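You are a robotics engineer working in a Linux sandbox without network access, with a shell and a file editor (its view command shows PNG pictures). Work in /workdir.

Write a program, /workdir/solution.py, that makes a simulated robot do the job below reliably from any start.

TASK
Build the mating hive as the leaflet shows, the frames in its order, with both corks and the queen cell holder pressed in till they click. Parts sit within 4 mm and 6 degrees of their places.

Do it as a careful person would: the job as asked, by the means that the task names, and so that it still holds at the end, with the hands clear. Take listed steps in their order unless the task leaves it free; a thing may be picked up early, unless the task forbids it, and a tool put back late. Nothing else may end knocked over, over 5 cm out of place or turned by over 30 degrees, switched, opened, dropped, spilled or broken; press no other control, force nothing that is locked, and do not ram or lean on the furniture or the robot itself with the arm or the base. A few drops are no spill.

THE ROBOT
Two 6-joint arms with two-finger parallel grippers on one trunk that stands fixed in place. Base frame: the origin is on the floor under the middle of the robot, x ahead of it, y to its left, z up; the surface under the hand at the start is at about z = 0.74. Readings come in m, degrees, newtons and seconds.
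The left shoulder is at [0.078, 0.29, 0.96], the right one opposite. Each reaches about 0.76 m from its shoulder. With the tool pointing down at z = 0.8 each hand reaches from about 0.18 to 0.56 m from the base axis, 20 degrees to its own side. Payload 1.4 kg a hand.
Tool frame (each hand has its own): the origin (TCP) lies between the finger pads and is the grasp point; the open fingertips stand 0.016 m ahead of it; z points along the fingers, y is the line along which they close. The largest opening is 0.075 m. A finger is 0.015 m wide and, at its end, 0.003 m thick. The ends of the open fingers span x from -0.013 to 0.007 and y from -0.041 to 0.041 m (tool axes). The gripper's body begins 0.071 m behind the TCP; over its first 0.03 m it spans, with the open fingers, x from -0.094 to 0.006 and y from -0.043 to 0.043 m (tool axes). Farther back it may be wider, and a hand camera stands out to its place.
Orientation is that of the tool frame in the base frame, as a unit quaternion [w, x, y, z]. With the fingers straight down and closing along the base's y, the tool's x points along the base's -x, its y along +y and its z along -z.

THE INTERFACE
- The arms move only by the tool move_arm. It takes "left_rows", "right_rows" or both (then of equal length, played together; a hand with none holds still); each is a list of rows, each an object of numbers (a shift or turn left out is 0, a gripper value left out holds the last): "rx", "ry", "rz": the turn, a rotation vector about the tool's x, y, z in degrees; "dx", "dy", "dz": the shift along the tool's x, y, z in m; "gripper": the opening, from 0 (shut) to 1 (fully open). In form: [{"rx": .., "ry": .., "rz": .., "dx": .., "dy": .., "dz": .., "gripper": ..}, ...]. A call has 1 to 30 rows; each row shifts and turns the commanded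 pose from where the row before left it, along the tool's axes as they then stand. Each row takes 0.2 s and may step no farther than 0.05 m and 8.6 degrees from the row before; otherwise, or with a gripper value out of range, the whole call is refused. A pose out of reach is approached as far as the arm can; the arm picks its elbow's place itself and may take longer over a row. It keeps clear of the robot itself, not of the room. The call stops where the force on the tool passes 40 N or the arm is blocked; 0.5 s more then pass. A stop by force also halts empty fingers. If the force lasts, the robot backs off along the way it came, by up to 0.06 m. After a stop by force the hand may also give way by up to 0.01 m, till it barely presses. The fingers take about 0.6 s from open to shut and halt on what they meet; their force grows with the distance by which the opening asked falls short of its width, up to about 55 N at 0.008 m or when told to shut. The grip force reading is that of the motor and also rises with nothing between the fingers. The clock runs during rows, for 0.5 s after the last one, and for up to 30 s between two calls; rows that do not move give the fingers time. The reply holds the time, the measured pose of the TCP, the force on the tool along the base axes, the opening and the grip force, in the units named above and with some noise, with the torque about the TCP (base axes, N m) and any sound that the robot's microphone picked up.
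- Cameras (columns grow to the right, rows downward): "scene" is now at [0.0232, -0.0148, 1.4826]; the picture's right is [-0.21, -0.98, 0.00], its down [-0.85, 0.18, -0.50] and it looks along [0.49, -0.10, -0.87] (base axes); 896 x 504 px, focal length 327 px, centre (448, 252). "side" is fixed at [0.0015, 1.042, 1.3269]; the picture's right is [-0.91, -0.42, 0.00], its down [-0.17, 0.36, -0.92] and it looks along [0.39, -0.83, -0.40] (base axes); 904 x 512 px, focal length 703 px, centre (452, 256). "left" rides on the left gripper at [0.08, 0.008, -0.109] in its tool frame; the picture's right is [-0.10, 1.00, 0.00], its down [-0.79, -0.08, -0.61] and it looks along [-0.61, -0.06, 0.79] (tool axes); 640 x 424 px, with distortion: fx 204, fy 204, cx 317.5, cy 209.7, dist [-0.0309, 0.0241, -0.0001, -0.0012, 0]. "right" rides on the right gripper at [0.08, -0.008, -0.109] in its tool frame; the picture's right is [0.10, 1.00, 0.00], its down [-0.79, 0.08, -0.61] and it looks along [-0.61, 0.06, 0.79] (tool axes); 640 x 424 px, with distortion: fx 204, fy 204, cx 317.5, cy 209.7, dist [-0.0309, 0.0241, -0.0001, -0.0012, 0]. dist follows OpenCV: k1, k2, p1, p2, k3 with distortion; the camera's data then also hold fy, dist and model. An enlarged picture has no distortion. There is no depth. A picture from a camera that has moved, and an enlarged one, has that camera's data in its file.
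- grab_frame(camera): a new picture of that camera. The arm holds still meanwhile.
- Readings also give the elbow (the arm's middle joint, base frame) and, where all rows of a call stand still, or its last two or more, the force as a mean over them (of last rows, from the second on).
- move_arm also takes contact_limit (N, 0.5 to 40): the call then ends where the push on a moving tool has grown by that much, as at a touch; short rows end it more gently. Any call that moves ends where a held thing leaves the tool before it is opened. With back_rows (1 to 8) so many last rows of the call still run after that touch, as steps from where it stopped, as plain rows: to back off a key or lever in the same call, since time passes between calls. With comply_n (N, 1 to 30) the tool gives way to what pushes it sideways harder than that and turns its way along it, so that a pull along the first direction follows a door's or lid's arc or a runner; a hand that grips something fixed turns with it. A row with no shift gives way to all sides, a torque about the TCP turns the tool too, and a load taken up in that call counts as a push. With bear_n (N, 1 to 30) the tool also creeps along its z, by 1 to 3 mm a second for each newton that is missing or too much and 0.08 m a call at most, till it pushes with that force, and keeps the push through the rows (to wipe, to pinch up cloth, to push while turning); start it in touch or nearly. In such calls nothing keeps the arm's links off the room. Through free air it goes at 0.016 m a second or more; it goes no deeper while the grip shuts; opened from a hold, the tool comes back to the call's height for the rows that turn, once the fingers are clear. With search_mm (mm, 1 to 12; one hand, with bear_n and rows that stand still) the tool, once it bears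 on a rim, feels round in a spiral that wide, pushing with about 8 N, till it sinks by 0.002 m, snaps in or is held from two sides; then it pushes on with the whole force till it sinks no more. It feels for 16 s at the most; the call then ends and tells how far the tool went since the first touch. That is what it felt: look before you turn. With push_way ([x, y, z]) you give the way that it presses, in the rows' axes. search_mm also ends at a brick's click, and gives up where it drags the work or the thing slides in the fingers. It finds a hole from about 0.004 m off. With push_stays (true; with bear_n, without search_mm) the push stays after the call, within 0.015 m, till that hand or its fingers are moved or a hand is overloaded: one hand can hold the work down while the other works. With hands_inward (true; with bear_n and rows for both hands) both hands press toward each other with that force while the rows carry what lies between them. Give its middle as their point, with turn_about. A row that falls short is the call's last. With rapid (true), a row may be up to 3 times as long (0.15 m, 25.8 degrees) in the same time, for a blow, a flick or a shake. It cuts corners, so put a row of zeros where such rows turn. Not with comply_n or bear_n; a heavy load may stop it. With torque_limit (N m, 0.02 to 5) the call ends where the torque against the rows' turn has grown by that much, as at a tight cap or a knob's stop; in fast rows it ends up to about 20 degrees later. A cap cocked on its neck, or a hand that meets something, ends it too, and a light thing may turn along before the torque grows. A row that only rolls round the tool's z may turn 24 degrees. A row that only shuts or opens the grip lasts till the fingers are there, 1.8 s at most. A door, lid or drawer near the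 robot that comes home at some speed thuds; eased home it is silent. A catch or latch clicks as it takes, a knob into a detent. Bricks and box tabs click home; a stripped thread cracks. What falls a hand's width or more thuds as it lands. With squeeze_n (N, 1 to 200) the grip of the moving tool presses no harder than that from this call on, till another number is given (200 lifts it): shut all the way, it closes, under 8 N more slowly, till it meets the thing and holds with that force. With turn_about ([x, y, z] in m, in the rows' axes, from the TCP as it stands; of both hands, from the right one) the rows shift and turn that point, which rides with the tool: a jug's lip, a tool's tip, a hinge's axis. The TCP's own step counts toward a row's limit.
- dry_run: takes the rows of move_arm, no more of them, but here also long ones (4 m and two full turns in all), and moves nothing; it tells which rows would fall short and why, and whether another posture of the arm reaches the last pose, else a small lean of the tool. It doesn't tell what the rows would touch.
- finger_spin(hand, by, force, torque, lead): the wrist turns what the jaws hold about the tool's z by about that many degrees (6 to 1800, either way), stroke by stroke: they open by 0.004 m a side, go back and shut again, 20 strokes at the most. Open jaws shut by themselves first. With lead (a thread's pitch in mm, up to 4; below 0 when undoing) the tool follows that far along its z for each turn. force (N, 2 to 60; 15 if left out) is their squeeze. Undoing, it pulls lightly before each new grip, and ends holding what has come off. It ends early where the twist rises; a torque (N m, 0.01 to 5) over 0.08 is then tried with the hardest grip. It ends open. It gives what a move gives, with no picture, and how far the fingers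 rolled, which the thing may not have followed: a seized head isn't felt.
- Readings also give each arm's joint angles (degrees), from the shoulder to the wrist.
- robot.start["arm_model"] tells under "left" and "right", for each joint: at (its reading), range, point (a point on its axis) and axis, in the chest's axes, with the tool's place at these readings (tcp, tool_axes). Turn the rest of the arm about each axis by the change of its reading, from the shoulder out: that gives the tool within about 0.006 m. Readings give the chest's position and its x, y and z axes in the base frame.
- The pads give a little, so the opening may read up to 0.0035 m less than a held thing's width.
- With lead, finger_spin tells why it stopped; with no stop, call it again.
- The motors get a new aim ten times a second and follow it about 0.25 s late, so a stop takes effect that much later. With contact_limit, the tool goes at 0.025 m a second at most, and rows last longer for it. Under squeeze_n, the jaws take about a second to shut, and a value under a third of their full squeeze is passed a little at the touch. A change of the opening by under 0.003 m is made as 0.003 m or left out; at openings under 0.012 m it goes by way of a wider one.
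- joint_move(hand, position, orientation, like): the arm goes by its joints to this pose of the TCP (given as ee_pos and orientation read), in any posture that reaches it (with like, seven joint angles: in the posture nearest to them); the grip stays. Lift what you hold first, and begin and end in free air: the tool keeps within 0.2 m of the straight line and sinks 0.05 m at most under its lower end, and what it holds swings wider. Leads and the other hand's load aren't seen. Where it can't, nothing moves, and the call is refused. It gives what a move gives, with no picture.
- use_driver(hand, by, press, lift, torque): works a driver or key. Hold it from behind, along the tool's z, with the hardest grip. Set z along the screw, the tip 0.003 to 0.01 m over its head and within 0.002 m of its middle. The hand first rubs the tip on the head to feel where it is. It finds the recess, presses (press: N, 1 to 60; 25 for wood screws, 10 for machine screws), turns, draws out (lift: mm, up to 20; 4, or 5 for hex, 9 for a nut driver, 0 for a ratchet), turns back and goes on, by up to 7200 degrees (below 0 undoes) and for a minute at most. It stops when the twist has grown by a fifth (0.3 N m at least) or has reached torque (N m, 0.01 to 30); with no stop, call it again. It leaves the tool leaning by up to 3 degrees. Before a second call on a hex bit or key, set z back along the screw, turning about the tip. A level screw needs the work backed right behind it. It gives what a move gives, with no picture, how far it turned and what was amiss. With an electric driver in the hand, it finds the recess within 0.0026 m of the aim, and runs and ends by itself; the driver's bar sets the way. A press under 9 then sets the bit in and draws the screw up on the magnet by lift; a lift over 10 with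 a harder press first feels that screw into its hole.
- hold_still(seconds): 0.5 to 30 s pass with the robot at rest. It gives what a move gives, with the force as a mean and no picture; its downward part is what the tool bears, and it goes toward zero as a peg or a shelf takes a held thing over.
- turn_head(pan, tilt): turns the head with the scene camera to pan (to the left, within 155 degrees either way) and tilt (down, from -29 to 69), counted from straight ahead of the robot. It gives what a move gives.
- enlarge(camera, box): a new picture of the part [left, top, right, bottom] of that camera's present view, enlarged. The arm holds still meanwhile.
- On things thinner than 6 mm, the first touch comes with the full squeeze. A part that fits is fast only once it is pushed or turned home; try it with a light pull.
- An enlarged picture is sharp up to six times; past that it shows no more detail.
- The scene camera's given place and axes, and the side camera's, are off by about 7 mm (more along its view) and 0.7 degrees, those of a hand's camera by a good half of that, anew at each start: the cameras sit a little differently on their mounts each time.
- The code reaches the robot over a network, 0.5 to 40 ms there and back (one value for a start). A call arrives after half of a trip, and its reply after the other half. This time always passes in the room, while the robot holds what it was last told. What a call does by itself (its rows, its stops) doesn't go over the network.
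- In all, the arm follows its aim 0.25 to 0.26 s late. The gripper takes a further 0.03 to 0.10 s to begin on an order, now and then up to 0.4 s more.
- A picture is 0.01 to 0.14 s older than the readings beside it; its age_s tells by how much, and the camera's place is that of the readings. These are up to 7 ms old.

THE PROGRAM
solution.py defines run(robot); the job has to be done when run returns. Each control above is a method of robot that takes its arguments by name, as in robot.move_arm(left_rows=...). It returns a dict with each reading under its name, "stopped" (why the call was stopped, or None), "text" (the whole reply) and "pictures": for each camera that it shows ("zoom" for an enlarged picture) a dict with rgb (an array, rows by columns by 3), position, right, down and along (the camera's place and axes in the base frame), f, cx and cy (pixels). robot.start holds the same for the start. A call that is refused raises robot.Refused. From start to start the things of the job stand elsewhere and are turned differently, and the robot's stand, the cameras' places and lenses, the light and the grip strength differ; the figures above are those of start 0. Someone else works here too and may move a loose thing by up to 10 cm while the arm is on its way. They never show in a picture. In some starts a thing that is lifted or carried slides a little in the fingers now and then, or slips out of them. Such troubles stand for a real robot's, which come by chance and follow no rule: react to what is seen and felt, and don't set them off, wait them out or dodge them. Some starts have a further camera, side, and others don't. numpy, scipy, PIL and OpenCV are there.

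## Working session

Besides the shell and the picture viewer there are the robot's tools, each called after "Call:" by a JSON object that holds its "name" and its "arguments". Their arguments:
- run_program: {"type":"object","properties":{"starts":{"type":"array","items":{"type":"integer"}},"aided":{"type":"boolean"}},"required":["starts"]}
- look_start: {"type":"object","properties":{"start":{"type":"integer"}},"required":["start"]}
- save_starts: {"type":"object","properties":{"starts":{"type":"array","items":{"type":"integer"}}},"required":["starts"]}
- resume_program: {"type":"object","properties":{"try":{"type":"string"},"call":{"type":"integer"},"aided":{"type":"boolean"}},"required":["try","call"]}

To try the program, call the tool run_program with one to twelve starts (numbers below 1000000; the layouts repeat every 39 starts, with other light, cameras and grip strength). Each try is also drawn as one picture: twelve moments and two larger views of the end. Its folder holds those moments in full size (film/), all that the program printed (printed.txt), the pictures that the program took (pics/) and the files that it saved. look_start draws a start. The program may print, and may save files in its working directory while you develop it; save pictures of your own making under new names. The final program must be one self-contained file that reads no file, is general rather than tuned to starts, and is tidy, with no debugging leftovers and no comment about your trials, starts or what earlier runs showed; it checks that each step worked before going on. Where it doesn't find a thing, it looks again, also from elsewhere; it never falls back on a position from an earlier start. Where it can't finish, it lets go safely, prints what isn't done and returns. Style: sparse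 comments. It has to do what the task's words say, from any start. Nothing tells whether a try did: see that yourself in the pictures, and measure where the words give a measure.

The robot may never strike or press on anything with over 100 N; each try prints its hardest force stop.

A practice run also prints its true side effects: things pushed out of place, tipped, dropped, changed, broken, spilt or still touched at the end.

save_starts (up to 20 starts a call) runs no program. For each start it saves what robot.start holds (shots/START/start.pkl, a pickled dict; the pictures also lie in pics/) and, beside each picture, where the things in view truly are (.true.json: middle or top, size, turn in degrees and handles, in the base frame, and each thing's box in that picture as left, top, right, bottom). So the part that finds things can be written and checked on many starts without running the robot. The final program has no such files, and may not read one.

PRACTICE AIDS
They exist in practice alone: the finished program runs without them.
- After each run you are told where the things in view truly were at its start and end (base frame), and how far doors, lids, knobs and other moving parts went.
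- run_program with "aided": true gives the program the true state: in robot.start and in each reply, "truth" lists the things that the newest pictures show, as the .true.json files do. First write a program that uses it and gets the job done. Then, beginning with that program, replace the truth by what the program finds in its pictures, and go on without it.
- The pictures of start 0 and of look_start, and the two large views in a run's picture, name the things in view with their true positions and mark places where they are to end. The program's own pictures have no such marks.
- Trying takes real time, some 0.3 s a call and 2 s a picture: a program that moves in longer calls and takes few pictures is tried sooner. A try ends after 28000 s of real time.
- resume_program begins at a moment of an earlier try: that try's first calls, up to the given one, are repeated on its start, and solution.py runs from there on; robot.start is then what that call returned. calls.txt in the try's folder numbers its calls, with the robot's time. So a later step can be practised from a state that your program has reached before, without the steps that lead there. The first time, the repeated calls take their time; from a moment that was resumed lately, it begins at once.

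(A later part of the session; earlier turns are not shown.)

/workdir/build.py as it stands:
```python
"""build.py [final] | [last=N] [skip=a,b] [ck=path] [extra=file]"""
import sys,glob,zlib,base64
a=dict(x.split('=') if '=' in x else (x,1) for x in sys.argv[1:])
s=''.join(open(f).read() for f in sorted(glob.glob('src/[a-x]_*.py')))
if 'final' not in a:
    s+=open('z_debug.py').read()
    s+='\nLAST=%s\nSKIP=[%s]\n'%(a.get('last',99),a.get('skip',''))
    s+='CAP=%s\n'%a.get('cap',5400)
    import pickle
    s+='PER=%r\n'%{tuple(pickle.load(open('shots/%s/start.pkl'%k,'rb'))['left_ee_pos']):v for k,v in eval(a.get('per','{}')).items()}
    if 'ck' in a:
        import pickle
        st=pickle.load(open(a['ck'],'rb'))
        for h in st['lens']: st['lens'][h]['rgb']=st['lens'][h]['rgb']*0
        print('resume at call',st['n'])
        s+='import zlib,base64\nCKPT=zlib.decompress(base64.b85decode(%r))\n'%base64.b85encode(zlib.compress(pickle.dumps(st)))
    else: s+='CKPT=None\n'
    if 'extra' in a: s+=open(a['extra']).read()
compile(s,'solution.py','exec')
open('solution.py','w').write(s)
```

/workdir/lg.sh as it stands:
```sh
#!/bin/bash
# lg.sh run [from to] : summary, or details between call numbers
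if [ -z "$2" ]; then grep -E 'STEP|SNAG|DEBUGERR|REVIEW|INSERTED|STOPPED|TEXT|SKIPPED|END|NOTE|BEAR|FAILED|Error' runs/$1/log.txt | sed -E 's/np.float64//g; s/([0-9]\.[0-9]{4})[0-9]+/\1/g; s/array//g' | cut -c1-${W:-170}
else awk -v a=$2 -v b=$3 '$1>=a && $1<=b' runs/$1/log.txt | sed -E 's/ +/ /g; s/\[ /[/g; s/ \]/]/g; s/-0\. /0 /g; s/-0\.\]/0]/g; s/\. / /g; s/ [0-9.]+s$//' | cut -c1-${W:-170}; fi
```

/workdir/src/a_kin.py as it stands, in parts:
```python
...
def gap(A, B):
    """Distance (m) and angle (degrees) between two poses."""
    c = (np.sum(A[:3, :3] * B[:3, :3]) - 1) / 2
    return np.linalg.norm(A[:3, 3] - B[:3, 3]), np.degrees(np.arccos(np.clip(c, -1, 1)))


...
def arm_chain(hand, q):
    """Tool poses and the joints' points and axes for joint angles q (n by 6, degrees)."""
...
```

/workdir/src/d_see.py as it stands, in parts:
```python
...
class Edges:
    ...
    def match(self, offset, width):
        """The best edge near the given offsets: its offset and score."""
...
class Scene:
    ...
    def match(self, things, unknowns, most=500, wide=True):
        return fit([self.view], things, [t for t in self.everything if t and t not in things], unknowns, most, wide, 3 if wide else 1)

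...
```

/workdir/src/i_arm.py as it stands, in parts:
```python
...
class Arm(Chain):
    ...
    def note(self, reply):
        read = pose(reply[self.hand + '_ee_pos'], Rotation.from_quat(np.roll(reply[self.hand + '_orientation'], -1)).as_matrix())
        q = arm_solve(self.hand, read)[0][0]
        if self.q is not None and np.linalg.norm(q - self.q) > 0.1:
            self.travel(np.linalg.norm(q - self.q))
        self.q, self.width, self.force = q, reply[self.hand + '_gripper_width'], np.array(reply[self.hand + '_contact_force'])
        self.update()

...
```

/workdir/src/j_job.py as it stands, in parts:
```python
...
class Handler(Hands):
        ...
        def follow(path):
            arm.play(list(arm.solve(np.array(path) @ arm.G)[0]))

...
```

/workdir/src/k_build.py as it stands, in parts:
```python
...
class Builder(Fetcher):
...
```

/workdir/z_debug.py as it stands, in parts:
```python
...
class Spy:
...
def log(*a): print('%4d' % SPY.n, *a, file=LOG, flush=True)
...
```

View /tmp/m.jpg

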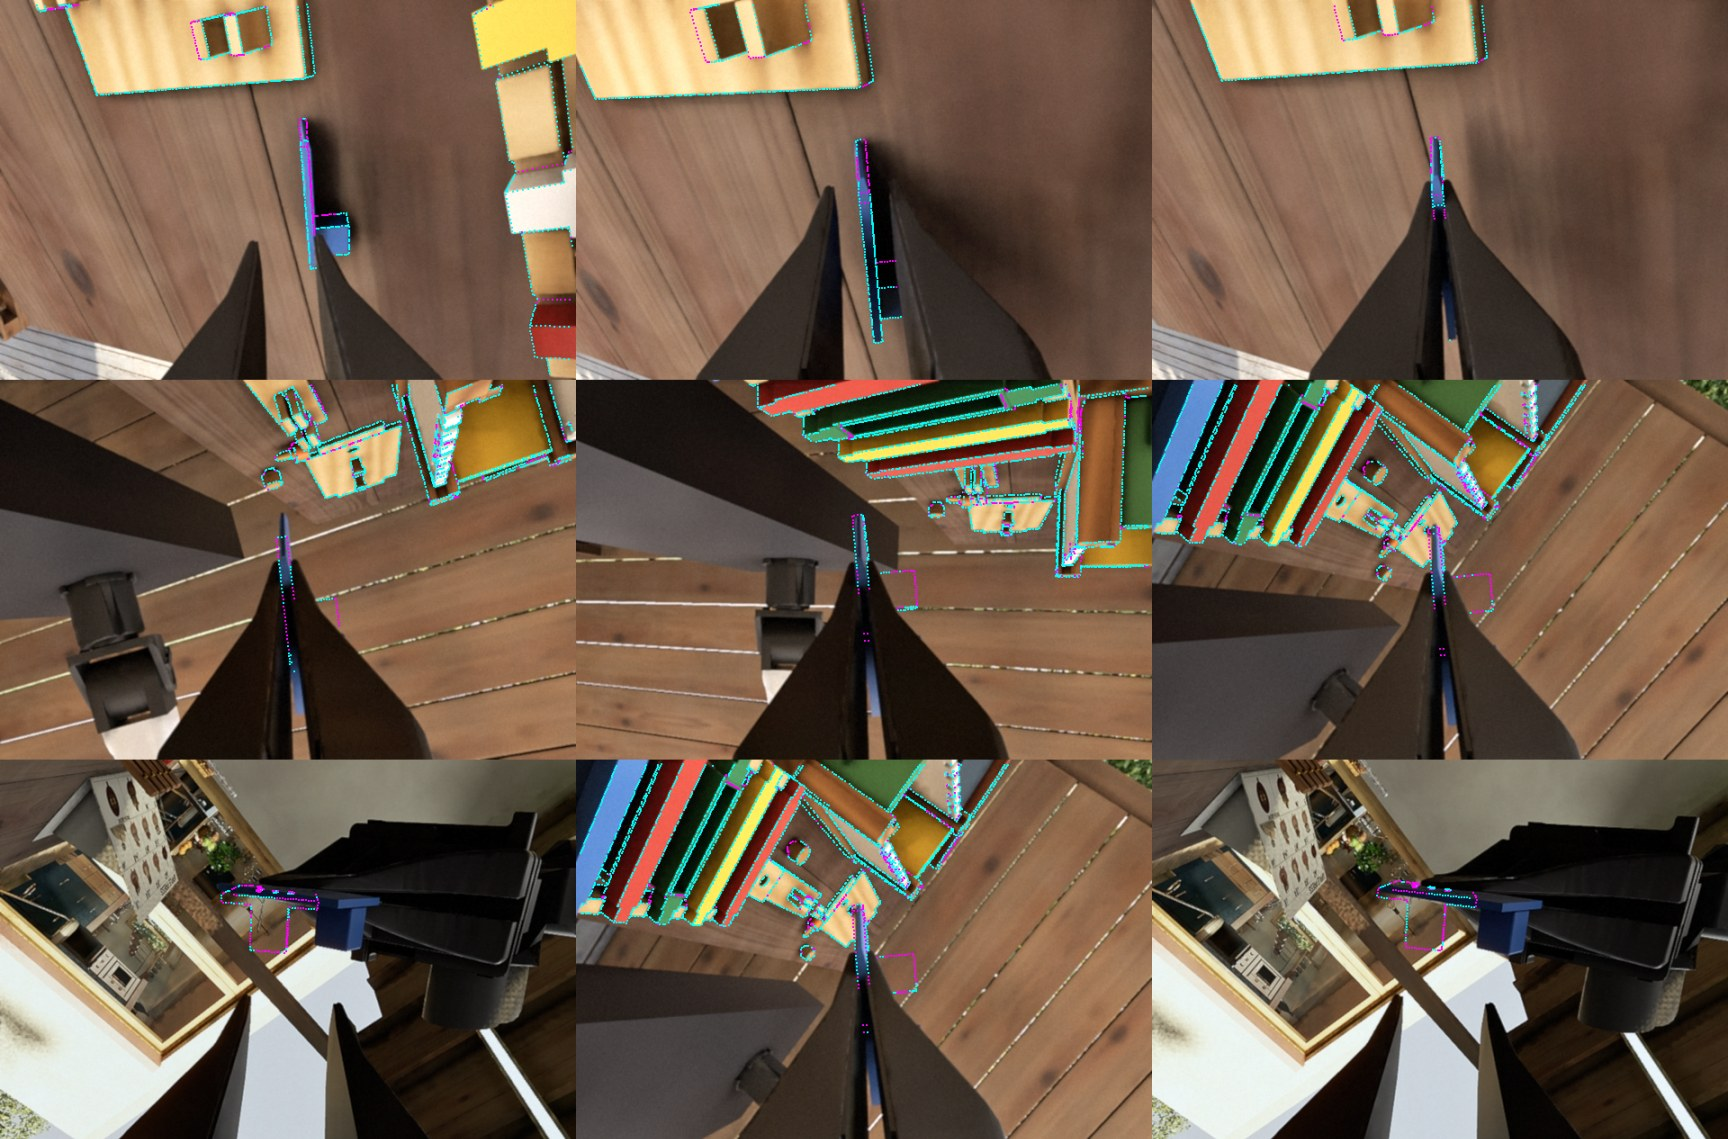

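```bash
cd /workdir; W=200 ./lg.sh 021_start34 405 500 | grep -v ' go '
```

```text
 405 look l f514 arm[-1.9 -1.9 -0.8 0.3 0.3 -0.1] m0.86 | vent slide 0.93/289 [0.1 0.6 0 -0.5 0 0]
 405 INSERTED 
 405 STEP 5 entrance slide real 1549s clock 985
 405 PLAN entrance slide right hand over 24.0 [0 -3.9 53.] x z [0 -1 -0.3] S [338.2 36.3 1019.3]
 409 grip r [50.] ->49.6
 412 look r f517 arm[0.7 -4.6 1.9 -0.4 -0.3 0.] m0.89 | entrance slide 0.90/242 [-1 0 1.3 -1.8 1 -0.4]
 414 look r f514 arm[-0.2 0.5 0.4 -0.1 0 0.1] m0.90 | entrance slide 0.86/242 [0 -0.2 0.5 -0.9 0.4 0.1]
 415 glide r err [-1 -0.1 0.1 0.4 0.3 0.2] F [-0.4 -1.2 1.]
 416 look r f513 arm[0.6 -0.7 0.3 0.1 -0.1 -0.1] m0.84 | entrance slide 0.77/242 [0.3 0.6 -1.1 0.8 -1.2 -0.4]
 417 grip r [38 33 0 0.] ->34.9
 418 glide r err [-1.6 -0.7 -1.5 0.1 0.2 0.] F [0.9 -0.4 -2.3]
 419 look r f516 arm[-0.3 -0.3 0.1 -0.2 0.1 0.1] m0.88 | held 0.79/214 [-0.5 0 -0.1 -0.2 1 -0.2]
 419 NOTE hand_over right 
 422 look r f516 arm[-0.1 -2.4 -1.5 -0.2 0.4 0] m0.82 | held 0.69/214 [0.1 0 -0.1 0.1 0.4 0]
 423 grip l [17.] ->17.4
 426 look l f514 arm[-0.2 1 -1.4 0.7 -0.8 -0.7] m0.75 | entrance slide 0.72/245 [-1.3 0.7 1.2 -1.6 0.2 0.]
 428 look l f517 arm[0.2 0.4 -0.7 0.2 -0.1 -0.3] m0.84 | entrance slide 0.75/245 [0 0.7 -1 -0.1 -0.3 -0.1]
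 429 glide l err [-0.4 0.5 1.8 -0.4 0.2 0.3] F [-1.3 0.5 0.]
 430 look l f513 arm[-0.3 -0.8 -0.2 0 0 -0.3] m0.81 | entrance slide 0.67/236 [1.1 -0.2 0 0.3 0.2 -0.1]
 431 grip l [5 0 0 0.] ->1.9
 432 glide r err [0 0 -0.1 0 0 0] F [-0.8 -0.2 0.4]
 433 grip r [38 50.] ->50.2
 434 glide r err [-0.3 0.9 0.4 0.5 -0.2 -0.3] F [-4.5 0.6 0.2]
 437 look l f513 arm[0.5 0.4 -0.4 0.1 0 0.] m0.85 | held 0.73/255 [1 0.1 -0.6 0.2 -1.3 0]
 437 NOTE hand_over left 
 439 look l f516 arm[0.9 0.4 1.3 0 0.1 0] m0.85 | held 0.82/264 [1.3 0.3 -4.6 0 0.9 0.2]
 439 SNAG the entrance slide has slid in the fingers ['run', 'step', 'advance', 'hand_over', 'see_load']
 439 RECOVER
 440 look l f513 arm[0.2 -0.1 0.2 0 0.1 0.] m0.80 | hive 0.57/192 [-1.3 0.5 0 0 0 -0.1] | held 0.82/264 [0.2 0 -0.4 0 -0.1 0.]
 440 PLAN entrance slide left hand over 10.6 [-4.5 -0.3 8.1] y z [0.7 0 0.7] S [416.2 16.3 1014.3]
 440 NOTE hand_over left 
 442 look l f513 arm[0.3 0.5 -1.5 0.4 -0.1 0] m0.75 | held 0.79/265 [-0.2 0.1 -0.1 0.1 0.4 0]
 443 grip r [25.8] ->25.3
 447 look r f513 arm[-0.7 -1.6 -2.7 -0.1 0.4 -0.2] m0.86 | entrance slide 0.85/175 [0.9 4 3.6 0.5 0.1 0.5]
 449 look r f516 arm[-0.5 0.4 -0.3 0 0 0.1] m0.88 | entrance slide 0.79/202 [-0.2 0.1 0 0.2 0.2 0.2]
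 450 glide r err [-0.2 -0.2 -0.1 -0.3 0.1 0.] F [-2.4 -2 -0.9]
 451 look r f516 arm[-0.2 -0.6 -0.6 0 0.1 0] m0.88 | entrance slide 0.79/223 [0 0.1 0 0 0.1 0.]
 452 grip r [15.8 10.8 0 0.] ->13.0
 453 glide l err [0 0 0 0 0 0.] F [-4.3 0.1 -0.7]
 454 grip l [5 17.] ->17.4
 455 glide l err [-0.2 -1.9 -0.8 -0.6 0.2 -0.2] F [-5.6 -0.7 -0.9]
 458 look r f516 arm[0 0.1 0.1 0 0 0] m0.86 | held 0.75/229 [0.4 0 0.1 0 0 -0.1]
 462 look r f513 arm[0 2.5 0 0.2 -0.6 0.4] m0.73 | entrance wall 0.82/179 [0.2 0.9 0.3 0.3 0.1 0.2] | held 0.92/142 [0 0 -0.2 0 -1.2 0.1] BAD side wall 0.16/156
 463 glide r err [10.4 -3.7 -3 -1.1 -2.8 -0.2] F [2.3 -1.2 -1.4]
 464 look r f516 arm[0.6 -0.2 -0.7 -0.1 0 0] m0.69 | entrance wall 0.79/173 [0 0 0 -0.1 0 0] | held 0.85/113 [0.1 0 -0.2 0 -0.5 0] BAD side wall 0.18/208
 465 glide r err [14.6 -6.1 -2.9 -1.4 -3.7 0.] F [3.5 -1.8 -3.]
 466 look r f513 arm[-0.4 0.9 -0.4 0.1 0.1 0.1] m0.68 | entrance wall 0.79/172 [0.1 -0.1 0 -0.1 0 0] | held 0.87/115 [0 0 -0.1 0 -0.1 0] BAD side wall 0.19/208
 467 glide r err [17.9 -5.9 2.3 -1.7 -4.8 0.2] F [-8.2 2.7 -3.5]
 468 look r f513 arm[-0.1 -0.3 0.6 -0.1 -0.1 0] m0.68 | entrance wall 0.79/173 [0 0 0 0 0 0.] | held 0.85/126 [0 0 0.1 0 0.1 0.] BAD side wall 0.19/191
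 470 look r f516 arm[1.4 -2.5 -0.9 -0.3 0.1 -0.2] m0.75 | entrance wall 0.62/168 [-0.4 0.4 0.1 0.1 -0.2 -0.3] | held 0.80/92 [0.1 0 -0.1 0.1 -0.2 -0.1]
 471 glide r err [-27.9 -1.6 3.4 -0.3 7.3 -0.2] F [-6.5 -1.4 -0.5]
 472 look r f516 arm[1.7 -2.6 2.4 0 -0.2 0] m0.80 | entrance wall 0.84/173 [-0.6 0 0.1 -0.2 -0.2 0.1] | held 0.76/13 [0 0 0 -0.1 0 0.1]
 474 glide r err [-29.4 -0.9 5.2 -0.2 7.7 -0.4] F [-0.6 -3.8 2.9]
 475 look r f513 arm[0.5 -0.8 0.5 -0.1 0 0.] m0.67 | entrance wall 0.86/175 [-0.9 2.7 0.5 -0.2 0.1 -0.4] | held 0.00/0 [-2 0 -1.6 0 -0.5 0] BAD hive 0.19/97 side wall 0.25/180
 476 glide r err [-17.4 0.8 4.6 0.3 4.6 -0.1] F [-7.4 0.6 -0.6]
 477 TEXT right hand out of reach, approached as far as the arm can: row 1 (row 1: the arm can't take that pose from this posture; short by 0.0 m and 4.0 degrees)
 477 SNAG the right arm falls short ['advance', 'insert', 'let_go', 'grip', 'play']
 477 RECOVER
 478 grip r [25.8] ->25.9
 479 glide r err [3.3 2.6 -3.1 -2 -5 0.2] F [6.3 -1.5 0.9]
 488 NOTE search [('entrance slide', array([507.2, -454.8, 757.2]), array([0.1, 1 , -0.2]), np.True_)] missing []
 488 REVIEW missing [] [('leaflet', array([833 , -350.1, 875.5])), ('entrance slide', array([507.2, -454.8, 757.2]))]
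 488 PLAN entrance slide right hand over 22.4 [0 5.5 26.] x z [0 -1 0.] S [268.3 32.4 979.4]
 489 grip r [43.] ->42.9
 492 look r f516 arm[2 -7.3 6.9 -0.7 -0.9 -0.3] m0.44 | entrance slide 0.75/22 [0.5 -1.5 0.4 0.2 0.3 0.] BAD roof 0.02/250 hive 0.25/109 side wall 0.29/192
 494 look r f513 arm[0.7 6.2 -1.6 0.7 -0.2 0.3] m0.36 | entrance slide 0.06/113 [-2.9 -2.1 0 0.3 -0.4 2.4] BAD hive 0.04/142 side wall 0.29/95 side wall 0.04/250 entrance wall 0.01/51
 494 SNAG the entrance slide is not where it was ['advance', 'pick', 'take', 'close_on', 'see_part']
 494 RECOVER
 495 grip r [43.] ->42.9
 496 glide r err [1.4 -0.3 -6.4 -1.6 -3.4 -0.1] F [6.6 -3 -0.8]
```

```bash
cd /workdir; W=200 ./lg.sh 021_start34 456 585 | grep -E ' go |glide|PLAN|SNAG' | head -60; cat src/a_kin.py; sed -n '461,479p' runs/021_start34/calls.txt | cut -c1-200
```

```text
 457 go l [-110 0 65 85 90 0.] qerr [-0.1 0.5 -1.2 1.2 -0.7 -0.3] sag [0.1 -0.2 1.5 -1 -0.1 -0.2]
 461 go r [-21 72 14 90 92 73.] qerr [-0.3 -7.3 15.1 -11.9 -0.2 -0.6] sag [0.1 2.3 -4.2 6.5 0.1 0]
 463 glide r err [10.4 -3.7 -3 -1.1 -2.8 -0.2] F [2.3 -1.2 -1.4]
 465 glide r err [14.6 -6.1 -2.9 -1.4 -3.7 0.] F [3.5 -1.8 -3.]
 467 glide r err [17.9 -5.9 2.3 -1.7 -4.8 0.2] F [-8.2 2.7 -3.5]
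 471 glide r err [-27.9 -1.6 3.4 -0.3 7.3 -0.2] F [-6.5 -1.4 -0.5]
 474 glide r err [-29.4 -0.9 5.2 -0.2 7.7 -0.4] F [-0.6 -3.8 2.9]
 476 glide r err [-17.4 0.8 4.6 0.3 4.6 -0.1] F [-7.4 0.6 -0.6]
 477 SNAG the right arm falls short ['advance', 'insert', 'let_go', 'grip', 'play']
 479 glide r err [3.3 2.6 -3.1 -2 -5 0.2] F [6.3 -1.5 0.9]
 480 go r [-110 0 65 85 90 0.] qerr [-11.3 -6.7 23.1 -14.2 -12.1 -6.3] sag [11.3 8.8 -27.1 16.9 12.2 6.2]
 481 go r [-110 0 65 85 90 0.] qerr [-2.2 -8.1 11.3 -19.2 -2.9 2.4] sag [13.4 16.9 -38.4 21.9 15.1 3.8]
 488 PLAN entrance slide right hand over 22.4 [0 5.5 26.] x z [0 -1 0.] S [268.3 32.4 979.4]
 491 go r [-26 75 22 85 81 30.] qerr [12.8 -16.7 23.6 -15.7 25 2.4] sag [0.6 13.1 -20.3 16.3 -9.9 1.4]
 493 go r [-25 75 26 82 80 30.] qerr [1.1 -4.8 15 -9.6 -10.9 2.] sag [-0.5 8.5 -16 15.3 1 -0.6]
 494 SNAG the entrance slide is not where it was ['advance', 'pick', 'take', 'close_on', 'see_part']
 496 glide r err [1.4 -0.3 -6.4 -1.6 -3.4 -0.1] F [6.6 -3 -0.8]
 498 go r [-110 0 65 85 90 0.] qerr [-11.2 -2.1 14.6 -16 -11.5 -5.] sag [10.8 10.5 -30.6 18.7 12.5 4.4]
 499 go r [-110 0 65 85 90 0.] qerr [-2.6 -7.5 10.4 -20.6 -2.8 1.] sag [13.3 18 -41 23.3 15.3 3.4]
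 506 PLAN entrance slide right hand over 21.4 [1 3.9 31.] z z [-0.3 -1 0.] S [391.6 44.3 970.6]
 509 go r [-32 27 116 6 58 -44.] qerr [13.9 13.6 -32.4 11.4 15.9 4.2] sag [-0.6 4.4 -8.6 11.9 -0.6 -0.7]
 511 go r [-31 31 117 0 59 -43.] qerr [0 5 -4.1 -1.7 -1.9 1.1] sag [-0.6 -0.7 -4.6 13.6 1.3 -1.9]
 513 glide r err [-3.9 1.9 4.6 0.1 -0.6 0] F [-0.4 -0.3 0.5]
 515 glide r err [3.3 -3.7 2.8 -0.8 0.1 0.1] F [-2.2 0.8 1.3]
 517 glide r err [2.3 -1.3 0.7 0 0.2 0.5] F [1.2 -1.6 -1.9]
 520 glide r err [-1.9 1 2.6 -0.2 0.1 0.4] F [1.6 -0.2 -2.2]
 523 go r [26 33 89 53 35 91.] qerr [1.5 -1.5 3.6 -1.8 7.8 1.3] sag [-2 2.4 -9.8 15.7 -5.8 -3.1]
 527 go l [17 -8 140 -6 51 61.] qerr [0.3 -0.2 1.2 -0.5 0.8 -0.1] sag [-0.2 0 0.3 -0.5 -0.9 -0.1]
 529 go l [19 -7 138 -5 54 61.] qerr [0.1 0 -0.2 -0.1 -0.2 0.2] sag [-0.3 0.1 0.5 -0.4 -0.6 -0.4]
 531 glide l err [-2.7 0.9 -1.1 -0.2 0.3 -0.6] F [-2 1.5 -0.6]
 533 glide l err [-2.1 1.2 -0.8 -0.1 0.3 -0.3] F [0.9 1 0.6]
 535 glide l err [-2.4 0.6 -1.2 0.1 0.3 -0.3] F [0.9 -0.8 0.2]
 538 glide r err [0 0 0 0 0 0.] F [-0.8 -0.8 0.4]
 540 glide r err [-5.9 2.5 2.9 -0.1 0.4 -0.5] F [-0.7 0.3 -2.3]
 542 go r [-110 0 65 85 90 0.] qerr [-14.4 -7 19 -13.7 -19.2 -9.1] sag [12.4 9.4 -28.8 16.4 13.4 5.9]
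 544 go l [33 22 79 68 52 107.] qerr [-0.1 -0.1 0.3 -0.8 0 0.2] sag [-0.2 0.2 0.2 0.3 -0.7 -0.6]
 548 go r [47 -36 121 40 85 -101.] qerr [29.6 2.7 -9.3 4.2 32.1 9.] sag [-17.2 6.7 -19.4 12.1 -18.8 -3.1]
 550 go r [47 -36 126 35 87 -100.] qerr [-4.5 -2.8 -1.9 -0.9 -4.4 -1.4] sag [-12.7 9.5 -17.5 13.1 -14.3 -1.6]
 552 glide r err [8.3 0.6 -1.9 0.5 1.3 -0.5] F [1.1 0.6 1.9]
 554 glide r err [8 -3.8 -1.3 -1.3 0 -1.1] F [-2.5 -5.1 3.6]
 556 glide r err [12.6 -5.5 -2.3 -1.8 0.6 -1.1] F [-7.3 -7.4 5.9]
 558 glide r err [15.9 -6.1 -2.2 -1.5 1 0.] F [-11.3 -11 8.1]
 559 SNAG the fingers do not get round the entrance slide ['step', 'advance', 'hand_over', 'take', 'close_on']
 561 glide r err [8.6 -2.4 9.7 1.7 -0.8 0.6] F [-0.1 0.2 -2.1]
 563 go r [-110 0 65 85 90 0.] qerr [-21.5 -1.7 14.6 -14.8 -24.8 -6.7] sag [10.9 9.2 -31.2 17.5 12.5 5.1]
 564 PLAN entrance slide left hand over 11.7 [-10.9 -0.3 13.3] y z [1 0 0] S [361.2 12.2 922.]
 565 go l [21 31 99 41 31 38.] qerr [0.1 -0.1 0.1 0 0 1.] sag [-0.3 0.3 0.1 0.4 -0.7 -1.6]
 569 SNAG the right arm falls short ['sight', 'reach', 'go', 'follow', 'play']
 571 SNAG REFUSED move_arm row 1 steps farther than a row can; nothing moved
 573 SNAG REFUSED move_arm row 1 steps farther than a row can; nothing moved
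 575 SNAG REFUSED move_arm row 1 steps farther than a row can; nothing moved
 575 SNAG row 1 steps farther than a row can; nothing moved ['_run_module_as_main', '_run_code', '<module>', 'run']
 576 SNAG REFUSED move_arm row 1 steps farther than a row can; nothing moved
 578 go l [22 15 131 30 92 -101.] qerr [0.2 0 -0.4 1.5 -1.1 -1.1] sag [-0.5 0.3 0.5 -1.1 0.4 -0.5]
 579 glide l err [-0.6 0.6 0.2 0.2 0 0.1] F [0.9 1.2 1.7]
 580 glide l err [0 0.8 2.4 0.4 -0.1 0.1] F [-0.5 0 8.6]
 581 glide l err [0.3 0.4 0.3 0 0 0.] F [-3.6 0.4 4.3]
 583 glide l err [0.2 0.5 -2.6 0 0 -0.1] F [1.6 0.5 -1.5]
 585 go l [-110 0 65 85 90 0.] qerr [-0.5 -0.1 0.3 -1 0.7 -1.] sag [0.1 0.4 0.3 -0.1 -0.3 0.5]
"""Builds the mating hive: finds the parts by fitting their shapes to the pictures and sets them in by sight and feel."""
import collections
import contextlib
import functools
import itertools

import cv2
import numpy as np
from scipy import ndimage
from scipy.optimize import linear_sum_assignment
from scipy.spatial import ConvexHull
from scipy.spatial.transform import Rotation

MM = 1e-3
X, Y, Z = np.eye(3)
HANDS = ('left', 'right')
SIDE = {'left': 1.0, 'right': -1.0}
RNG = np.random.default_rng(0)


# ---------------------------------------------------------------- poses

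def unit(v):
    v = np.asarray(v, float)
    return v / max(np.linalg.norm(v), 1e-12)


def rot(vec):
    return cv2.Rodrigues(np.asarray(vec, float).reshape(3, 1))[0]


def rotvec(R):
    return Rotation.from_matrix(R[:3, :3]).as_rotvec()


def pose(p=(0, 0, 0), R=None):
    T = np.eye(4)
    T[:3, 3] = p
    if R is not None:
        T[:3, :3] = R[:3, :3]
    return T


def at(x=0.0, y=0.0, z=0.0):
    """A shift given in millimetres."""
    return pose((x * MM, y * MM, z * MM))


def turn(axis, degrees):
    return pose(R=rot(unit(axis) * np.radians(degrees)))


def inv(T):
    return pose(-T[:3, :3].T @ T[:3, 3], T[:3, :3].T)


def carry(T, pts):
    return np.asarray(pts) @ T[:3, :3].T + T[:3, 3]


def shifted(T, d):
    return pose(T[:3, 3] + d, T)


def yaw_of(T):
    return np.degrees(np.arctan2(T[1, 0], T[0, 0]))


def gap(A, B):
    """Distance (m) and angle (degrees) between two poses."""
    c = (np.sum(A[:3, :3] * B[:3, :3]) - 1) / 2
    return np.linalg.norm(A[:3, 3] - B[:3, 3]), np.degrees(np.arccos(np.clip(c, -1, 1)))


def blend(A, B, s):
    return pose(A[:3, 3] * (1 - s) + B[:3, 3] * s, A[:3, :3] @ rot(s * rotvec(inv(A) @ B)))


def tool_pose(p, z, y):
    z = unit(z)
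    y = unit(y - z * np.dot(y, z))
    return pose(p, np.column_stack([np.cross(y, z), y, z]))


# ---------------------------------------------------------------- arms

UPPER, FORE, BEND, LINK = 0.264, 0.25224, np.radians(13.76), 0.074
WRIST = np.array([0.044, 0.0, 0.1663])
SHOULDER_Z = 0.96
Q_LOW = np.array([-148.0, -88, 2, -88, 2, -118])
Q_HIGH = np.array([173.0, 118, 175, 88, 178, 118])


def arm_base(hand):
    return np.array([0.06, 0.3 * SIDE[hand], SHOULDER_Z])


def arm_chain(hand, q):
    """Tool poses and the joints' points and axes for joint angles q (n by 6, degrees)."""
    a = np.radians(np.atleast_2d(q))
    m = SIDE[hand]
    az = -m * a[:, 0]
    e = np.stack([np.cos(az), np.sin(az), 0 * az], 1)
    s = np.stack([-np.sin(az), np.cos(az), 0 * az], 1)

    def lean(t):
        return e * np.sin(t)[:, None] + Z * np.cos(t)[:, None]

    shoulder = arm_base(hand) + 0.02 * e
    elbow = shoulder + UPPER * lean(a[:, 1])
    pitch = elbow + FORE * lean(a[:, 1] + a[:, 2] - BEND)
    link = lean(a[:, 1] + a[:, 2] + a[:, 3])
    wrist = pitch + LINK * link
    swing = (m * (a[:, 4] - np.pi / 2))[:, None]
    z = link * np.cos(swing) + s * np.sin(swing)
    y0 = s * np.cos(swing) - link * np.sin(swing)
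    x0 = np.cross(y0, z)
    roll = (-m * a[:, 5])[:, None]
    x = x0 * np.cos(roll) + y0 * np.sin(roll)
    T = np.tile(np.eye(4), (len(a), 1, 1))
    T[:, :3, 0], T[:, :3, 1], T[:, :3, 2] = x, np.cross(z, x), z
    T[:, :3, 3] = wrist + T[:, :3, :3] @ WRIST
    points = np.stack([arm_base(hand) + 0 * e, shoulder, elbow, pitch, wrist, wrist], 1)
    axes = np.stack([-m * Z + 0 * e, s, s, s, -m * x0, -m * z], 1)
    return T, points, axes


def arm_solve(hand, T):
    """Joint angles for tool poses T (n by 4 by 4), and the reach that is left (mm)."""
    T = np.asarray(T).reshape(-1, 4, 4)
    m = SIDE[hand]
    w = T[:, :3, 3] - T[:, :3, :3] @ WRIST - arm_base(hand)
    az = np.arctan2(w[:, 1], w[:, 0])
    e = np.stack([np.cos(az), np.sin(az), 0 * az], 1)
    s = np.stack([-np.sin(az), np.cos(az), 0 * az], 1)
    z = T[:, :3, 2]
    swing = np.arcsin(np.clip(np.sum(z * s, 1), -1, 1))
    total = np.arctan2(np.sum(z * e, 1), z[:, 2]) % (2 * np.pi)
    link = e * np.sin(total)[:, None] + Z * np.cos(total)[:, None]
    r = np.hypot(w[:, 0], w[:, 1]) - 0.02 - LINK * np.sin(total)
    h = w[:, 2] - LINK * np.cos(total)
    span = np.hypot(r, h)
    bend = np.arccos(np.clip((span ** 2 - UPPER ** 2 - FORE ** 2) / (2 * UPPER * FORE), -1, 1))
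    q2 = np.arctan2(r, h) - np.arctan2(FORE * np.sin(bend), UPPER + FORE * np.cos(bend))
    y0 = s * np.cos(swing)[:, None] - link * np.sin(swing)[:, None]
    x = T[:, :3, 0]
    roll = np.arctan2(np.sum(x * y0, 1), np.sum(x * np.cross(y0, z), 1))
    q = np.degrees(np.stack([-m * az, q2, bend + BEND, total - q2 - bend - BEND, m * swing + np.pi / 2, -m * roll], 1))
    return q, (UPPER + FORE - span) / MM


class Chain:
    """An arm's kinematics, with what pictures have shown of its errors: joint offsets, joint play, a shift and a drift."""

    SPREAD = np.repeat([2.2, 0.4, 0.008, 0.0015], [6, 6, 3, 3])
    FADES = np.repeat([False, True, False, True], [6, 6, 3, 3])

    def __init__(self, hand):
        self.hand, self.mishaps = hand, collections.defaultdict(list)
        self.error, self.doubt = np.zeros(18), np.diag(self.SPREAD ** 2)

    @property
    def offset(self):
        return self.error[:6] + self.error[6:12]

    @property
    def shift(self):
        return self.error[12:15] + self.error[15:]

    def forward(self, q):
        """True tool poses and joint points for joint readings."""
        T, points, _ = arm_chain(self.hand, q + self.offset)
        T[:, :3, 3] += self.shift
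        return T, points + self.shift

    def solve(self, T):
        """Joint readings for true tool poses, and the room left to the limits (below 0: out of reach)."""
        q, spare = arm_solve(self.hand, pose(-self.shift) @ np.asarray(T))
        q = q - self.offset
        bend = np.radians(q[:, 2]) - BEND
        stretch = np.sign(bend) * (1 - np.cos(bend / 2)) * (UPPER + FORE) / MM
        return q, np.min([np.minimum(q - Q_LOW, Q_HIGH - q).min(1), spare + 2, stretch], 0)

    def effect(self, q):
        """How the errors shift and turn the tool."""
        T, points, axes = [a[0] for a in arm_chain(self.hand, q + self.offset)]
        J = np.radians(np.hstack([np.cross(axes, T[:3, 3] - points), axes]).T)
        return np.hstack([J, J, np.eye(6, 3), np.eye(6, 3)])

    def travel(self, degrees):
        keep = np.where(self.FADES, np.exp(-degrees / 60), 1)
        self.error = keep * self.error
        self.doubt = self.doubt * np.outer(keep, keep) + np.diag(self.SPREAD ** 2 * (1 - keep ** 2 + 0.04 * self.FADES))

    def ways(self, q):
        H = self.effect(q)
        return np.linalg.cholesky(H @ self.doubt @ H.T)

    def learn(self, q, T, doubt):
        """Takes in that the tool is truly at T, give or take doubt."""
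        H = self.effect(q)
        K = self.doubt @ H.T @ np.linalg.inv(H @ self.doubt @ H.T)
        for _ in range(3):
            now = self.forward(q)[0][0]
            self.error = self.error + K @ np.r_[T[:3, 3] - now[:3, 3], rotvec(T @ inv(now))]
        self.doubt = self.doubt - K @ H @ self.doubt + K @ doubt @ K.T
461 1135.4 s move_arm
462 1135.4 s enlarge
463 1140.4 s move_arm
464 1140.4 s enlarge
465 1145.2 s move_arm
466 1145.2 s enlarge
467 1149.9 s move_arm
468 1149.9 s enlarge
469 1155.6 s move_arm
470 1155.7 s enlarge
471 1158.7 s move_arm
472 1158.7 s enlarge
473 1163.2 s move_arm
474 1164.3 s move_arm
475 1164.3 s enlarge
476 1168.5 s move_arm
477 1170.5 s move_arm
478 1171.6 s move_arm
479 1175.3 s move_arm
```

```bash
cd /workdir; python3 - <<'E'
import re,glob,numpy as np
np.set_printoptions(precision=1,suppress=True,linewidth=200)
rows=[]
for f in sorted(glob.glob('runs/019_*/log.txt')+glob.glob('runs/021_*/log.txt')):
    for l in open(f):
        m=re.match(r'\s*(\d+)   go (\w) \[([^\]]*)\] qerr \[([^\]]*)\] sag \[([^\]]*)\]',l)
        if m and not ('021_start34' in f and int(m[1])>461):
            q,e,s=[np.array(m[i].split(),float) for i in (3,4,5)]
            rows.append((f[5:16],m[1],m[2],q,e,s))
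print(len(rows))
print('low q3');
for r in sorted(rows,key=lambda r:r[3][2])[:22]: print(*r, 'pitch sag %.1f'%r[5][1:4].sum())
print('big sag')
for r in sorted(rows,key=lambda r:-max(abs(r[5][[0,4,5]]).max(),abs(r[5][1:4].sum())))[:14]: print(*r,'pitch sag %.1f'%r[5][1:4].sum())
E
grep -l "out of reach" runs/0{1,2}*/log.txt
```

```text
3429
low q3
019_start31 839 l [33. 69. 14. 66. 91.  9.] [-0.1 -4.5  9.8 -5.   0.4 -0.2] [-0.  -0.6  1.1 -0.2 -0.4  0.2] pitch sag 0.3
019_start31 846 l [33. 69. 14. 67. 92.  9.] [-0.1 -5.9 11.3 -6.  -0.2  0.2] [ 0.   0.7 -0.7  0.9 -0.2  0. ] pitch sag 0.9
021_start34 461 r [-21.  72.  14.  90.  92.  73.] [ -0.3  -7.3  15.1 -11.9  -0.2  -0.6] [ 0.1  2.3 -4.2  6.5  0.1 -0. ] pitch sag 4.6
019_start31 853 l [33. 65. 21. 63. 92.  9.] [ 0.  -1.9  4.4 -1.8 -0.  -0.1] [ 0.   0.1 -0.7  0.3  0.   0.1] pitch sag -0.3
021_start69 107 l [ 50.  59.  23.  65. 121.  39.] [ 0.1 -2.8  6.4 -2.7 -0.1 -0.3] [ 0.1  1.9 -4.7  2.  -0.2  0.5] pitch sag -0.8
019_start30 118 l [-6. 80. 25. 69. 28. 94.] [-0.2  0.8 -2.5  1.7  0.2 -0.9] [ 0.2 -1.   2.4 -1.3 -0.4  0.6] pitch sag 0.1
021_start35 176 l [ 51.  58.  25.  63. 124.  44.] [ 0.  -1.1  2.1 -0.1 -0.2 -0. ] [ 0.1  0.9 -2.2  0.3  0.1  0.1] pitch sag -1.0
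019_start20 62 r [-10.  74.  27.  67.  86.  27.] [ 0.   1.1 -1.5  0.8 -0.3 -0.1] [-0.3 -0.6  0.8 -0.7 -0.1 -0. ] pitch sag -0.5
019_start27 50 r [ 13.  62.  27.  82.  95. -62.] [-0.1 -1.   1.1 -0.4 -0.4  0.3] [ 0.1  0.4 -0.1  0.   0.3 -0.3] pitch sag 0.3
019_start21 551 r [ -6.  68.  29.  84.  90. -99.] [-0.   0.  -0.4  0.3 -0.6 -0.2] [-0.5 -0.1  0.6 -0.6 -0.  -0.1] pitch sag -0.1
019_start21 68 r [ 23.  66.  30.  79.  76. 111.] [ 0.1  0.2 -0.7  0.3  0.4 -0.4] [-0.1 -0.1  0.5 -0.5 -0.4  0.3] pitch sag -0.1
021_start34 96 r [ 66.  76.  30.  28. 110.   6.] [ 0.2 -1.3  2.  -1.   0.   0.5] [-0.1  1.4 -2.6  1.3 -0.  -0.3] pitch sag 0.1
019_start31 1776 r [ 9. 64. 32. 81. 59. 97.] [ 0.3 -3.4  4.6 -0.9  0.5  0.6] [-0.1  0.4 -5.5  4.9 -0.3  0.2] pitch sag -0.2
021_start70 202 l [-6. 69. 32. 76. 75. 92.] [-0.   0.6 -1.   0.5 -0.2  0.5] [ 0.1 -1.5  2.2 -1.2  0.1  0.2] pitch sag -0.5
019_start21 70 r [ 23.  65.  33.  76.  76. 111.] [ 0.  -0.6  1.8 -1.2 -0.4  0.1] [-0.2  0.6 -1.3  0.7  0.   0.2] pitch sag -0.0
019_start23 394 l [ 51.  57.  33.  61. 124.  38.] [ 0.1 -1.5  2.1 -0.2  0.1  0.1] [ 0.2  1.2 -2.8  1.3  0.2  0. ] pitch sag -0.3
019_start31 216 l [-6. 69. 33. 75. 75. 92.] [-0.2  1.4 -2.7  1.5 -0.1  0.2] [ 0.1 -1.   1.3 -0.9  0.1 -0. ] pitch sag -0.6
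019_start31 274 l [-2. 66. 33. 76. 60. 97.] [ 0.3  0.9 -1.9  0.4  0.8 -0.4] [-0.1 -0.7  1.6 -0.7 -0.3  0.5] pitch sag 0.2
019_start31 276 l [-1. 69. 33. 73. 60. 98.] [-0.2 -0.3  1.4 -0.1 -0.8  0. ] [ 0.1 -0.4  0.2 -0.6  0.4  0.4] pitch sag -0.8
019_start31 430 r [-3. 66. 33. 85. 74. 84.] [ 0.3 -1.1  1.9 -0.3 -0.  -0.8] [-0.2  1.2 -2.6  1.7  0.2  0. ] pitch sag 0.3
021_start69 1000 r [ -13.   69.   33.   65.  116. -103.] [ 0.3  1.6 -2.8  1.9 -0.6  0.3] [-0.3 -3.1  1.9  0.8  0.5 -0.1] pitch sag -0.4
021_start70 532 l [ 46.  56.  33.  53. 121.  40.] [ 0.4  0.1 -0.7  1.4  0.4  0.3] [ 0.  -0.2  0.7 -1.1  0.1 -0.1] pitch sag -0.6
big sag
021_start35 333 l [ 27.  60.  40.  53.  51. -52.] [-0.3 -1.2 -1.1 -0.3 -4.4  1.1] [ 0.5  1.1  1.4  0.2  4.7 -1.2] pitch sag 2.7
021_start34 461 r [-21.  72.  14.  90.  92.  73.] [ -0.3  -7.3  15.1 -11.9  -0.2  -0.6] [ 0.1  2.3 -4.2  6.5  0.1 -0. ] pitch sag 4.6
021_start35 338 l [ 28.  60.  41.  52.  53. -52.] [ 0.9  1.1  1.2 -2.7  0.3 -0.4] [-0.4  0.   0.2  2.8  4.4 -0.9] pitch sag 3.0
021_start35 669 l [-110.    0.   65.   85.   90.    0.] [-3.6 -4.7 -1.6  1.7 -3.9 -2.3] [ 3.6  2.4  1.7 -2.   1.8  1.6] pitch sag 2.1
019_start30 1215 r [-2. 49. 49. 80. 57. 87.] [-0.2 -1.2  1.3  0.1  0.5 -0.4] [-0.9 -0.3 -3.6  4.  -3.4 -0.7] pitch sag 0.1
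019_start23 810 r [-110.    0.   65.   85.   90.    0.] [ 3.7 -3.7  5.1 -2.1  3.5  2.8] [-3.3  2.  -7.5  4.8 -2.7 -2.2] pitch sag -0.7
021_start35 616 l [-110.    0.   65.   85.   90.    0.] [-3.2 -6.4  1.1 -0.3 -2.9 -2.9] [ 3.2  2.6  1.3 -1.2  1.6  1.8] pitch sag 2.7
021_start35 490 l [-110.    0.   65.   85.   90.    0.] [-3.3 -3.1 -2.6  0.7 -3.2 -1. ] [ 3.1  1.4  2.5 -1.6  1.5  1.4] pitch sag 2.3
021_start35 565 l [-110.    0.   65.   85.   90.    0.] [-3.3 -4.7 -0.6  0.3 -2.9 -2.7] [ 3.1  1.9  1.9 -1.2  1.7  1.9] pitch sag 2.6
019_start23 771 r [-110.    0.   65.   85.   90.    0.] [ 2.8 -5.2  7.7 -2.5  4.   1. ] [-3.   2.3 -7.6  4.5 -2.8 -1.7] pitch sag -0.8
021_start33 799 r [ 11.   5.  95.  68.  79. -81.] [ 1.3  0.9  2.8 -2.   0.4  1.5] [-2.  -1.2 -3.7  4.3 -3.  -1.5] pitch sag -0.6
021_start35 606 l [ 61.  52.  57.  67.  90. -42.] [-0.5  3.4 -2.8  1.3 -1.3  0. ] [-0.  -3.8  2.3 -1.5 -1.2 -1. ] pitch sag -3.0
019_start25 834 r [-110.    0.   65.   85.   90.    0.] [ 0.1 -0.3  0.6 -1.9  0.3 -0.2] [-2.9  2.  -7.4  4.6 -2.8 -1.9] pitch sag -0.8
019_start25 1009 r [-110.    0.   65.   85.   90.    0.] [ 2.4 -5.1  6.4 -2.5  1.7  1.4] [-2.9  1.9 -6.3  3.9 -2.3 -2.2] pitch sag -0.5
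runs/012_start0/log.txt
runs/014_start0/log.txt
runs/014_start9/log.txt
runs/015_start6/log.txt
runs/016_start12/log.txt
runs/016_start8/log.txt
runs/017_start28/log.txt
runs/019_start31/log.txt
runs/021_start34/log.txt
runs/021_start70/log.txt
```

```bash
cd /workdir; cat > x6.py <<'E'

def run(robot):
    global SPY
    SPY = spy = Spy(robot)
    b = Builder(spy); a = b.arms[0]
    def show(tag):
        r = spy.last
        T = arm_chain('left', np.array([a.aim, a.q]))[0]
        print(tag, 'aim', a.aim, 'q', a.q, 'robot', np.array(r['left_joint angles']), 'gap', np.array(gap(*T)) * (1e3, 1), [l[:160] for l in r['text'].split('\n') if 'reach' in l])
    home = np.array([0, 10, 80, 70, 90, 0.])
    a.follow([home], 0.5); show('home')
    for q3, q4 in ((25, 80), (25, 84), (25, 86), (25, 87.7), (32, 87.7), (45, 87.7), (80, 87.7)):
        try:
            a.sag = np.zeros(6)
            a.follow([np.array([-21, 45 - q3 / 3, q3, q4, 92, 73.])], 0.5); show((q3, q4))
            a.sag = np.zeros(6)
            a.follow([home], 0.5); show('home')
        except Snag as e: print('SNAG', e)
        T = arm_chain('left', home)[0][0]
        r = spy.joint_move(hand='left', position=T[:3, 3].tolist(), orientation=np.roll(Rotation.from_matrix(T[:3, :3]).as_quat(), 1).tolist(), like=spy.last['left_joint angles'])
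        a.note(r); a.aim = home; show('jm'); print(r['clock'])
E
python3 build.py extra=x6.py
```

```text
(no output)
```

Call:
{"name": "run_program", "arguments": {"starts": [3], "aided": true}}

```text
start 3: the program ran to its end; ended at 134 s after 36 calls; force stops 0; side effects: none; picture: runs/022_start3/film.png
truly, at the start (base frame, m): side wall middle [0.465, 0.172, 0.794], turned -99.0 degrees; side wall middle [0.513, 0.165, 0.794], turned -99.0 degrees; entrance wall middle [0.402, 0.119, 0.794], turned -99.0 degrees; entrance slide middle [0.331, -0.093, 0.744], turned 82.0 degrees; vent wall middle [0.422, 0.242, 0.794], turned -99.0 degrees; vent slide middle [0.205, -0.252, 0.744], turned -3.0 degrees; frame feeder middle [0.264, 0.148, 0.792], turned -95.0 degrees; honey frame middle [0.273, 0.256, 0.792], turned -95.0 degrees; dark comb frame middle [0.259, 0.076, 0.792], turned -95.0 degrees; dark comb frame middle [0.279, 0.327, 0.792], turned -95.0 degrees; dark comb frame middle [0.267, 0.184, 0.792], turned -95.0 degrees; honey frame middle [0.262, 0.112, 0.792], turned -95.0 degrees; wax sheet frame middle [0.276, 0.291, 0.792], turned -95.0 degrees; dummy board middle [0.27, 0.22, 0.792], turned -95.0 degrees; crown board middle [0.298, -0.483, 0.753], turned -90.0 degrees; hive roof middle [0.536, -0.485, 0.776], turned -174.0 degrees
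truly, at the end (base frame, m): side wall middle [0.465, 0.172, 0.794], turned -99.0 degrees; side wall middle [0.513, 0.165, 0.794], turned -99.0 degrees; entrance wall middle [0.402, 0.119, 0.794], turned -99.0 degrees; entrance slide middle [0.331, -0.093, 0.744], turned 82.0 degrees; vent wall middle [0.422, 0.242, 0.794], turned -99.0 degrees; vent slide middle [0.205, -0.252, 0.744], turned -3.0 degrees; frame feeder middle [0.264, 0.148, 0.792], turned -95.0 degrees; honey frame middle [0.273, 0.256, 0.792], turned -95.0 degrees; dark comb frame middle [0.259, 0.076, 0.792], turned -95.0 degrees; dark comb frame middle [0.279, 0.327, 0.792], turned -95.0 degrees; dark comb frame middle [0.267, 0.184, 0.792], turned -95.0 degrees; honey frame middle [0.262, 0.112, 0.792], turned -95.0 degrees; wax sheet frame middle [0.276, 0.291, 0.792], turned -95.0 degrees; dummy board middle [0.27, 0.22, 0.792], turned -95.0 degrees; crown board middle [0.298, -0.483, 0.753], turned -90.0 degrees; hive roof middle [0.536, -0.485, 0.776], turned -174.0 degrees
7  25.   84.   92.   73. ] q [-20.9  36.8  25.2  84.2  92.1  73.2] robot [-20.9  36.7   0.   25.3  84.1  92.1  73.1] gap [2.5 0.5] []
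home aim [ 0. 10. 80. 70. 90.  0.] q [-0.  10.  79.8 70.2 90.   0.2] robot [ 0.  10.   0.  79.8 70.1 90.   0.2] gap [0.9 0.2] []
jm aim [ 0. 10. 80. 70. 90.  0.] q [-0.  10.  79.9 70.1 90.   0.2] robot [ 0.  10.   0.  79.9 70.1 90.   0.2] gap [0.6 0.2] []
43.2
(25, 86) aim [-21.   36.7  25.   86.   92.   73. ] q [-21.1  39.3  19.4  88.5  92.   72.9] robot [-21.1  38.4   0.   21.2  87.6  92.   72.9] gap [3.5 0.4] []
home aim [ 0. 10. 80. 70. 90.  0.] q [ 0.   9.8 80.3 69.8 90.1 -0.1] robot [ 0.1  9.9  0.  80.2 69.8 90.1 -0.1] gap [0.2 0.2] []
jm aim [ 0. 10. 80. 70. 90.  0.] q [ 0.   9.8 80.3 69.8 90.1 -0.1] robot [ 0.1  9.9  0.  80.2 69.8 90.1 -0.1] gap [0.2 0.2] []
61.7
(25, 87.7) aim [-21.   36.7  25.   87.7  92.   73. ] q [-21.1  36.1  26.4  87.2  91.8  73. ] robot [-21.1  36.1   0.   26.4  87.2  91.8  73. ] gap [1.7 0.3] []
home aim [ 0. 10. 80. 70. 90.  0.] q [ 0.   9.7 80.3 69.8 90.   0.1] robot [ 0.1  9.8  0.  80.2 69.9 90.1  0.1] gap [0.6 0.2] []
jm aim [ 0. 10. 80. 70. 90.  0.] q [ 0.   9.7 80.3 69.8 90.   0.1] robot [ 0.1  9.8  0.  80.2 69.9 90.1  0.1] gap [0.5 0.2] []
80.1
(32, 87.7) aim [-21.   34.3  32.   87.7  92.   73. ] q [-21.   33.9  32.9  87.3  92.   72.9] robot [-21.   33.9   0.   33.   87.2  91.9  72.8] gap [1.  0.2] []
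home aim [ 0. 10. 80. 70. 90.  0.] q [-0.1  9.8 80.4 69.7 90.1  0.1] robot [-0.1  9.8  0.  80.4 69.7 90.1  0.1] gap [1.2 0.3] []
jm aim [ 0. 10. 80. 70. 90.  0.] q [ 0.1  9.8 80.3 69.7 90.1  0. ] robot [ 0.1  9.8  0.  80.2 69.7 90.2  0.1] gap [0.3 0.3] []
98.3
(45, 87.7) aim [-21.   30.   45.   87.7  92.   73. ] q [-20.9  29.7  45.3  87.3  92.   73. ] robot [-20.9  29.8   0.   45.1  87.5  92.   73. ] gap [1.  0.3] []
home aim [ 0. 10. 80. 70. 90.  0.] q [ 0.1 10.2 79.9 70.  89.9  0.2] robot [ 0.  10.2  0.  79.9 70.  89.9  0.1] gap [1.1 0.2] []
jm aim [ 0. 10. 80. 70. 90.  0.] q [ 0.  10.1 80.  70.  89.9  0.1] robot [ 0.  10.2  0.  80.  70.  89.9  0.1] gap [1.1 0.2] []
116.2
(80, 87.7) aim [-21.   18.3  80.   87.7  92.   73. ] q [-21.   18.4  79.8  87.6  91.9  73. ] robot [-21.1  18.4   0.   79.8  87.6  91.8  73. ] gap [1.5 0.3] []
home aim [ 0. 10. 80. 70. 90.  0.] q [-0.1  9.9 80.1 69.9 89.8 -0.2] robot [-0.1 10.   0.  80.1 69.9 89.8 -0.2] gap [0.3 0.2] []
jm aim [ 0. 10. 80. 70. 90.  0.] q [-0.1 10.  80.1 69.9 89.8 -0.2] robot [-0.1 10.   0.  80.1 69.9 89.8 -0.2] gap [0.3 0.2] []
133.8
```

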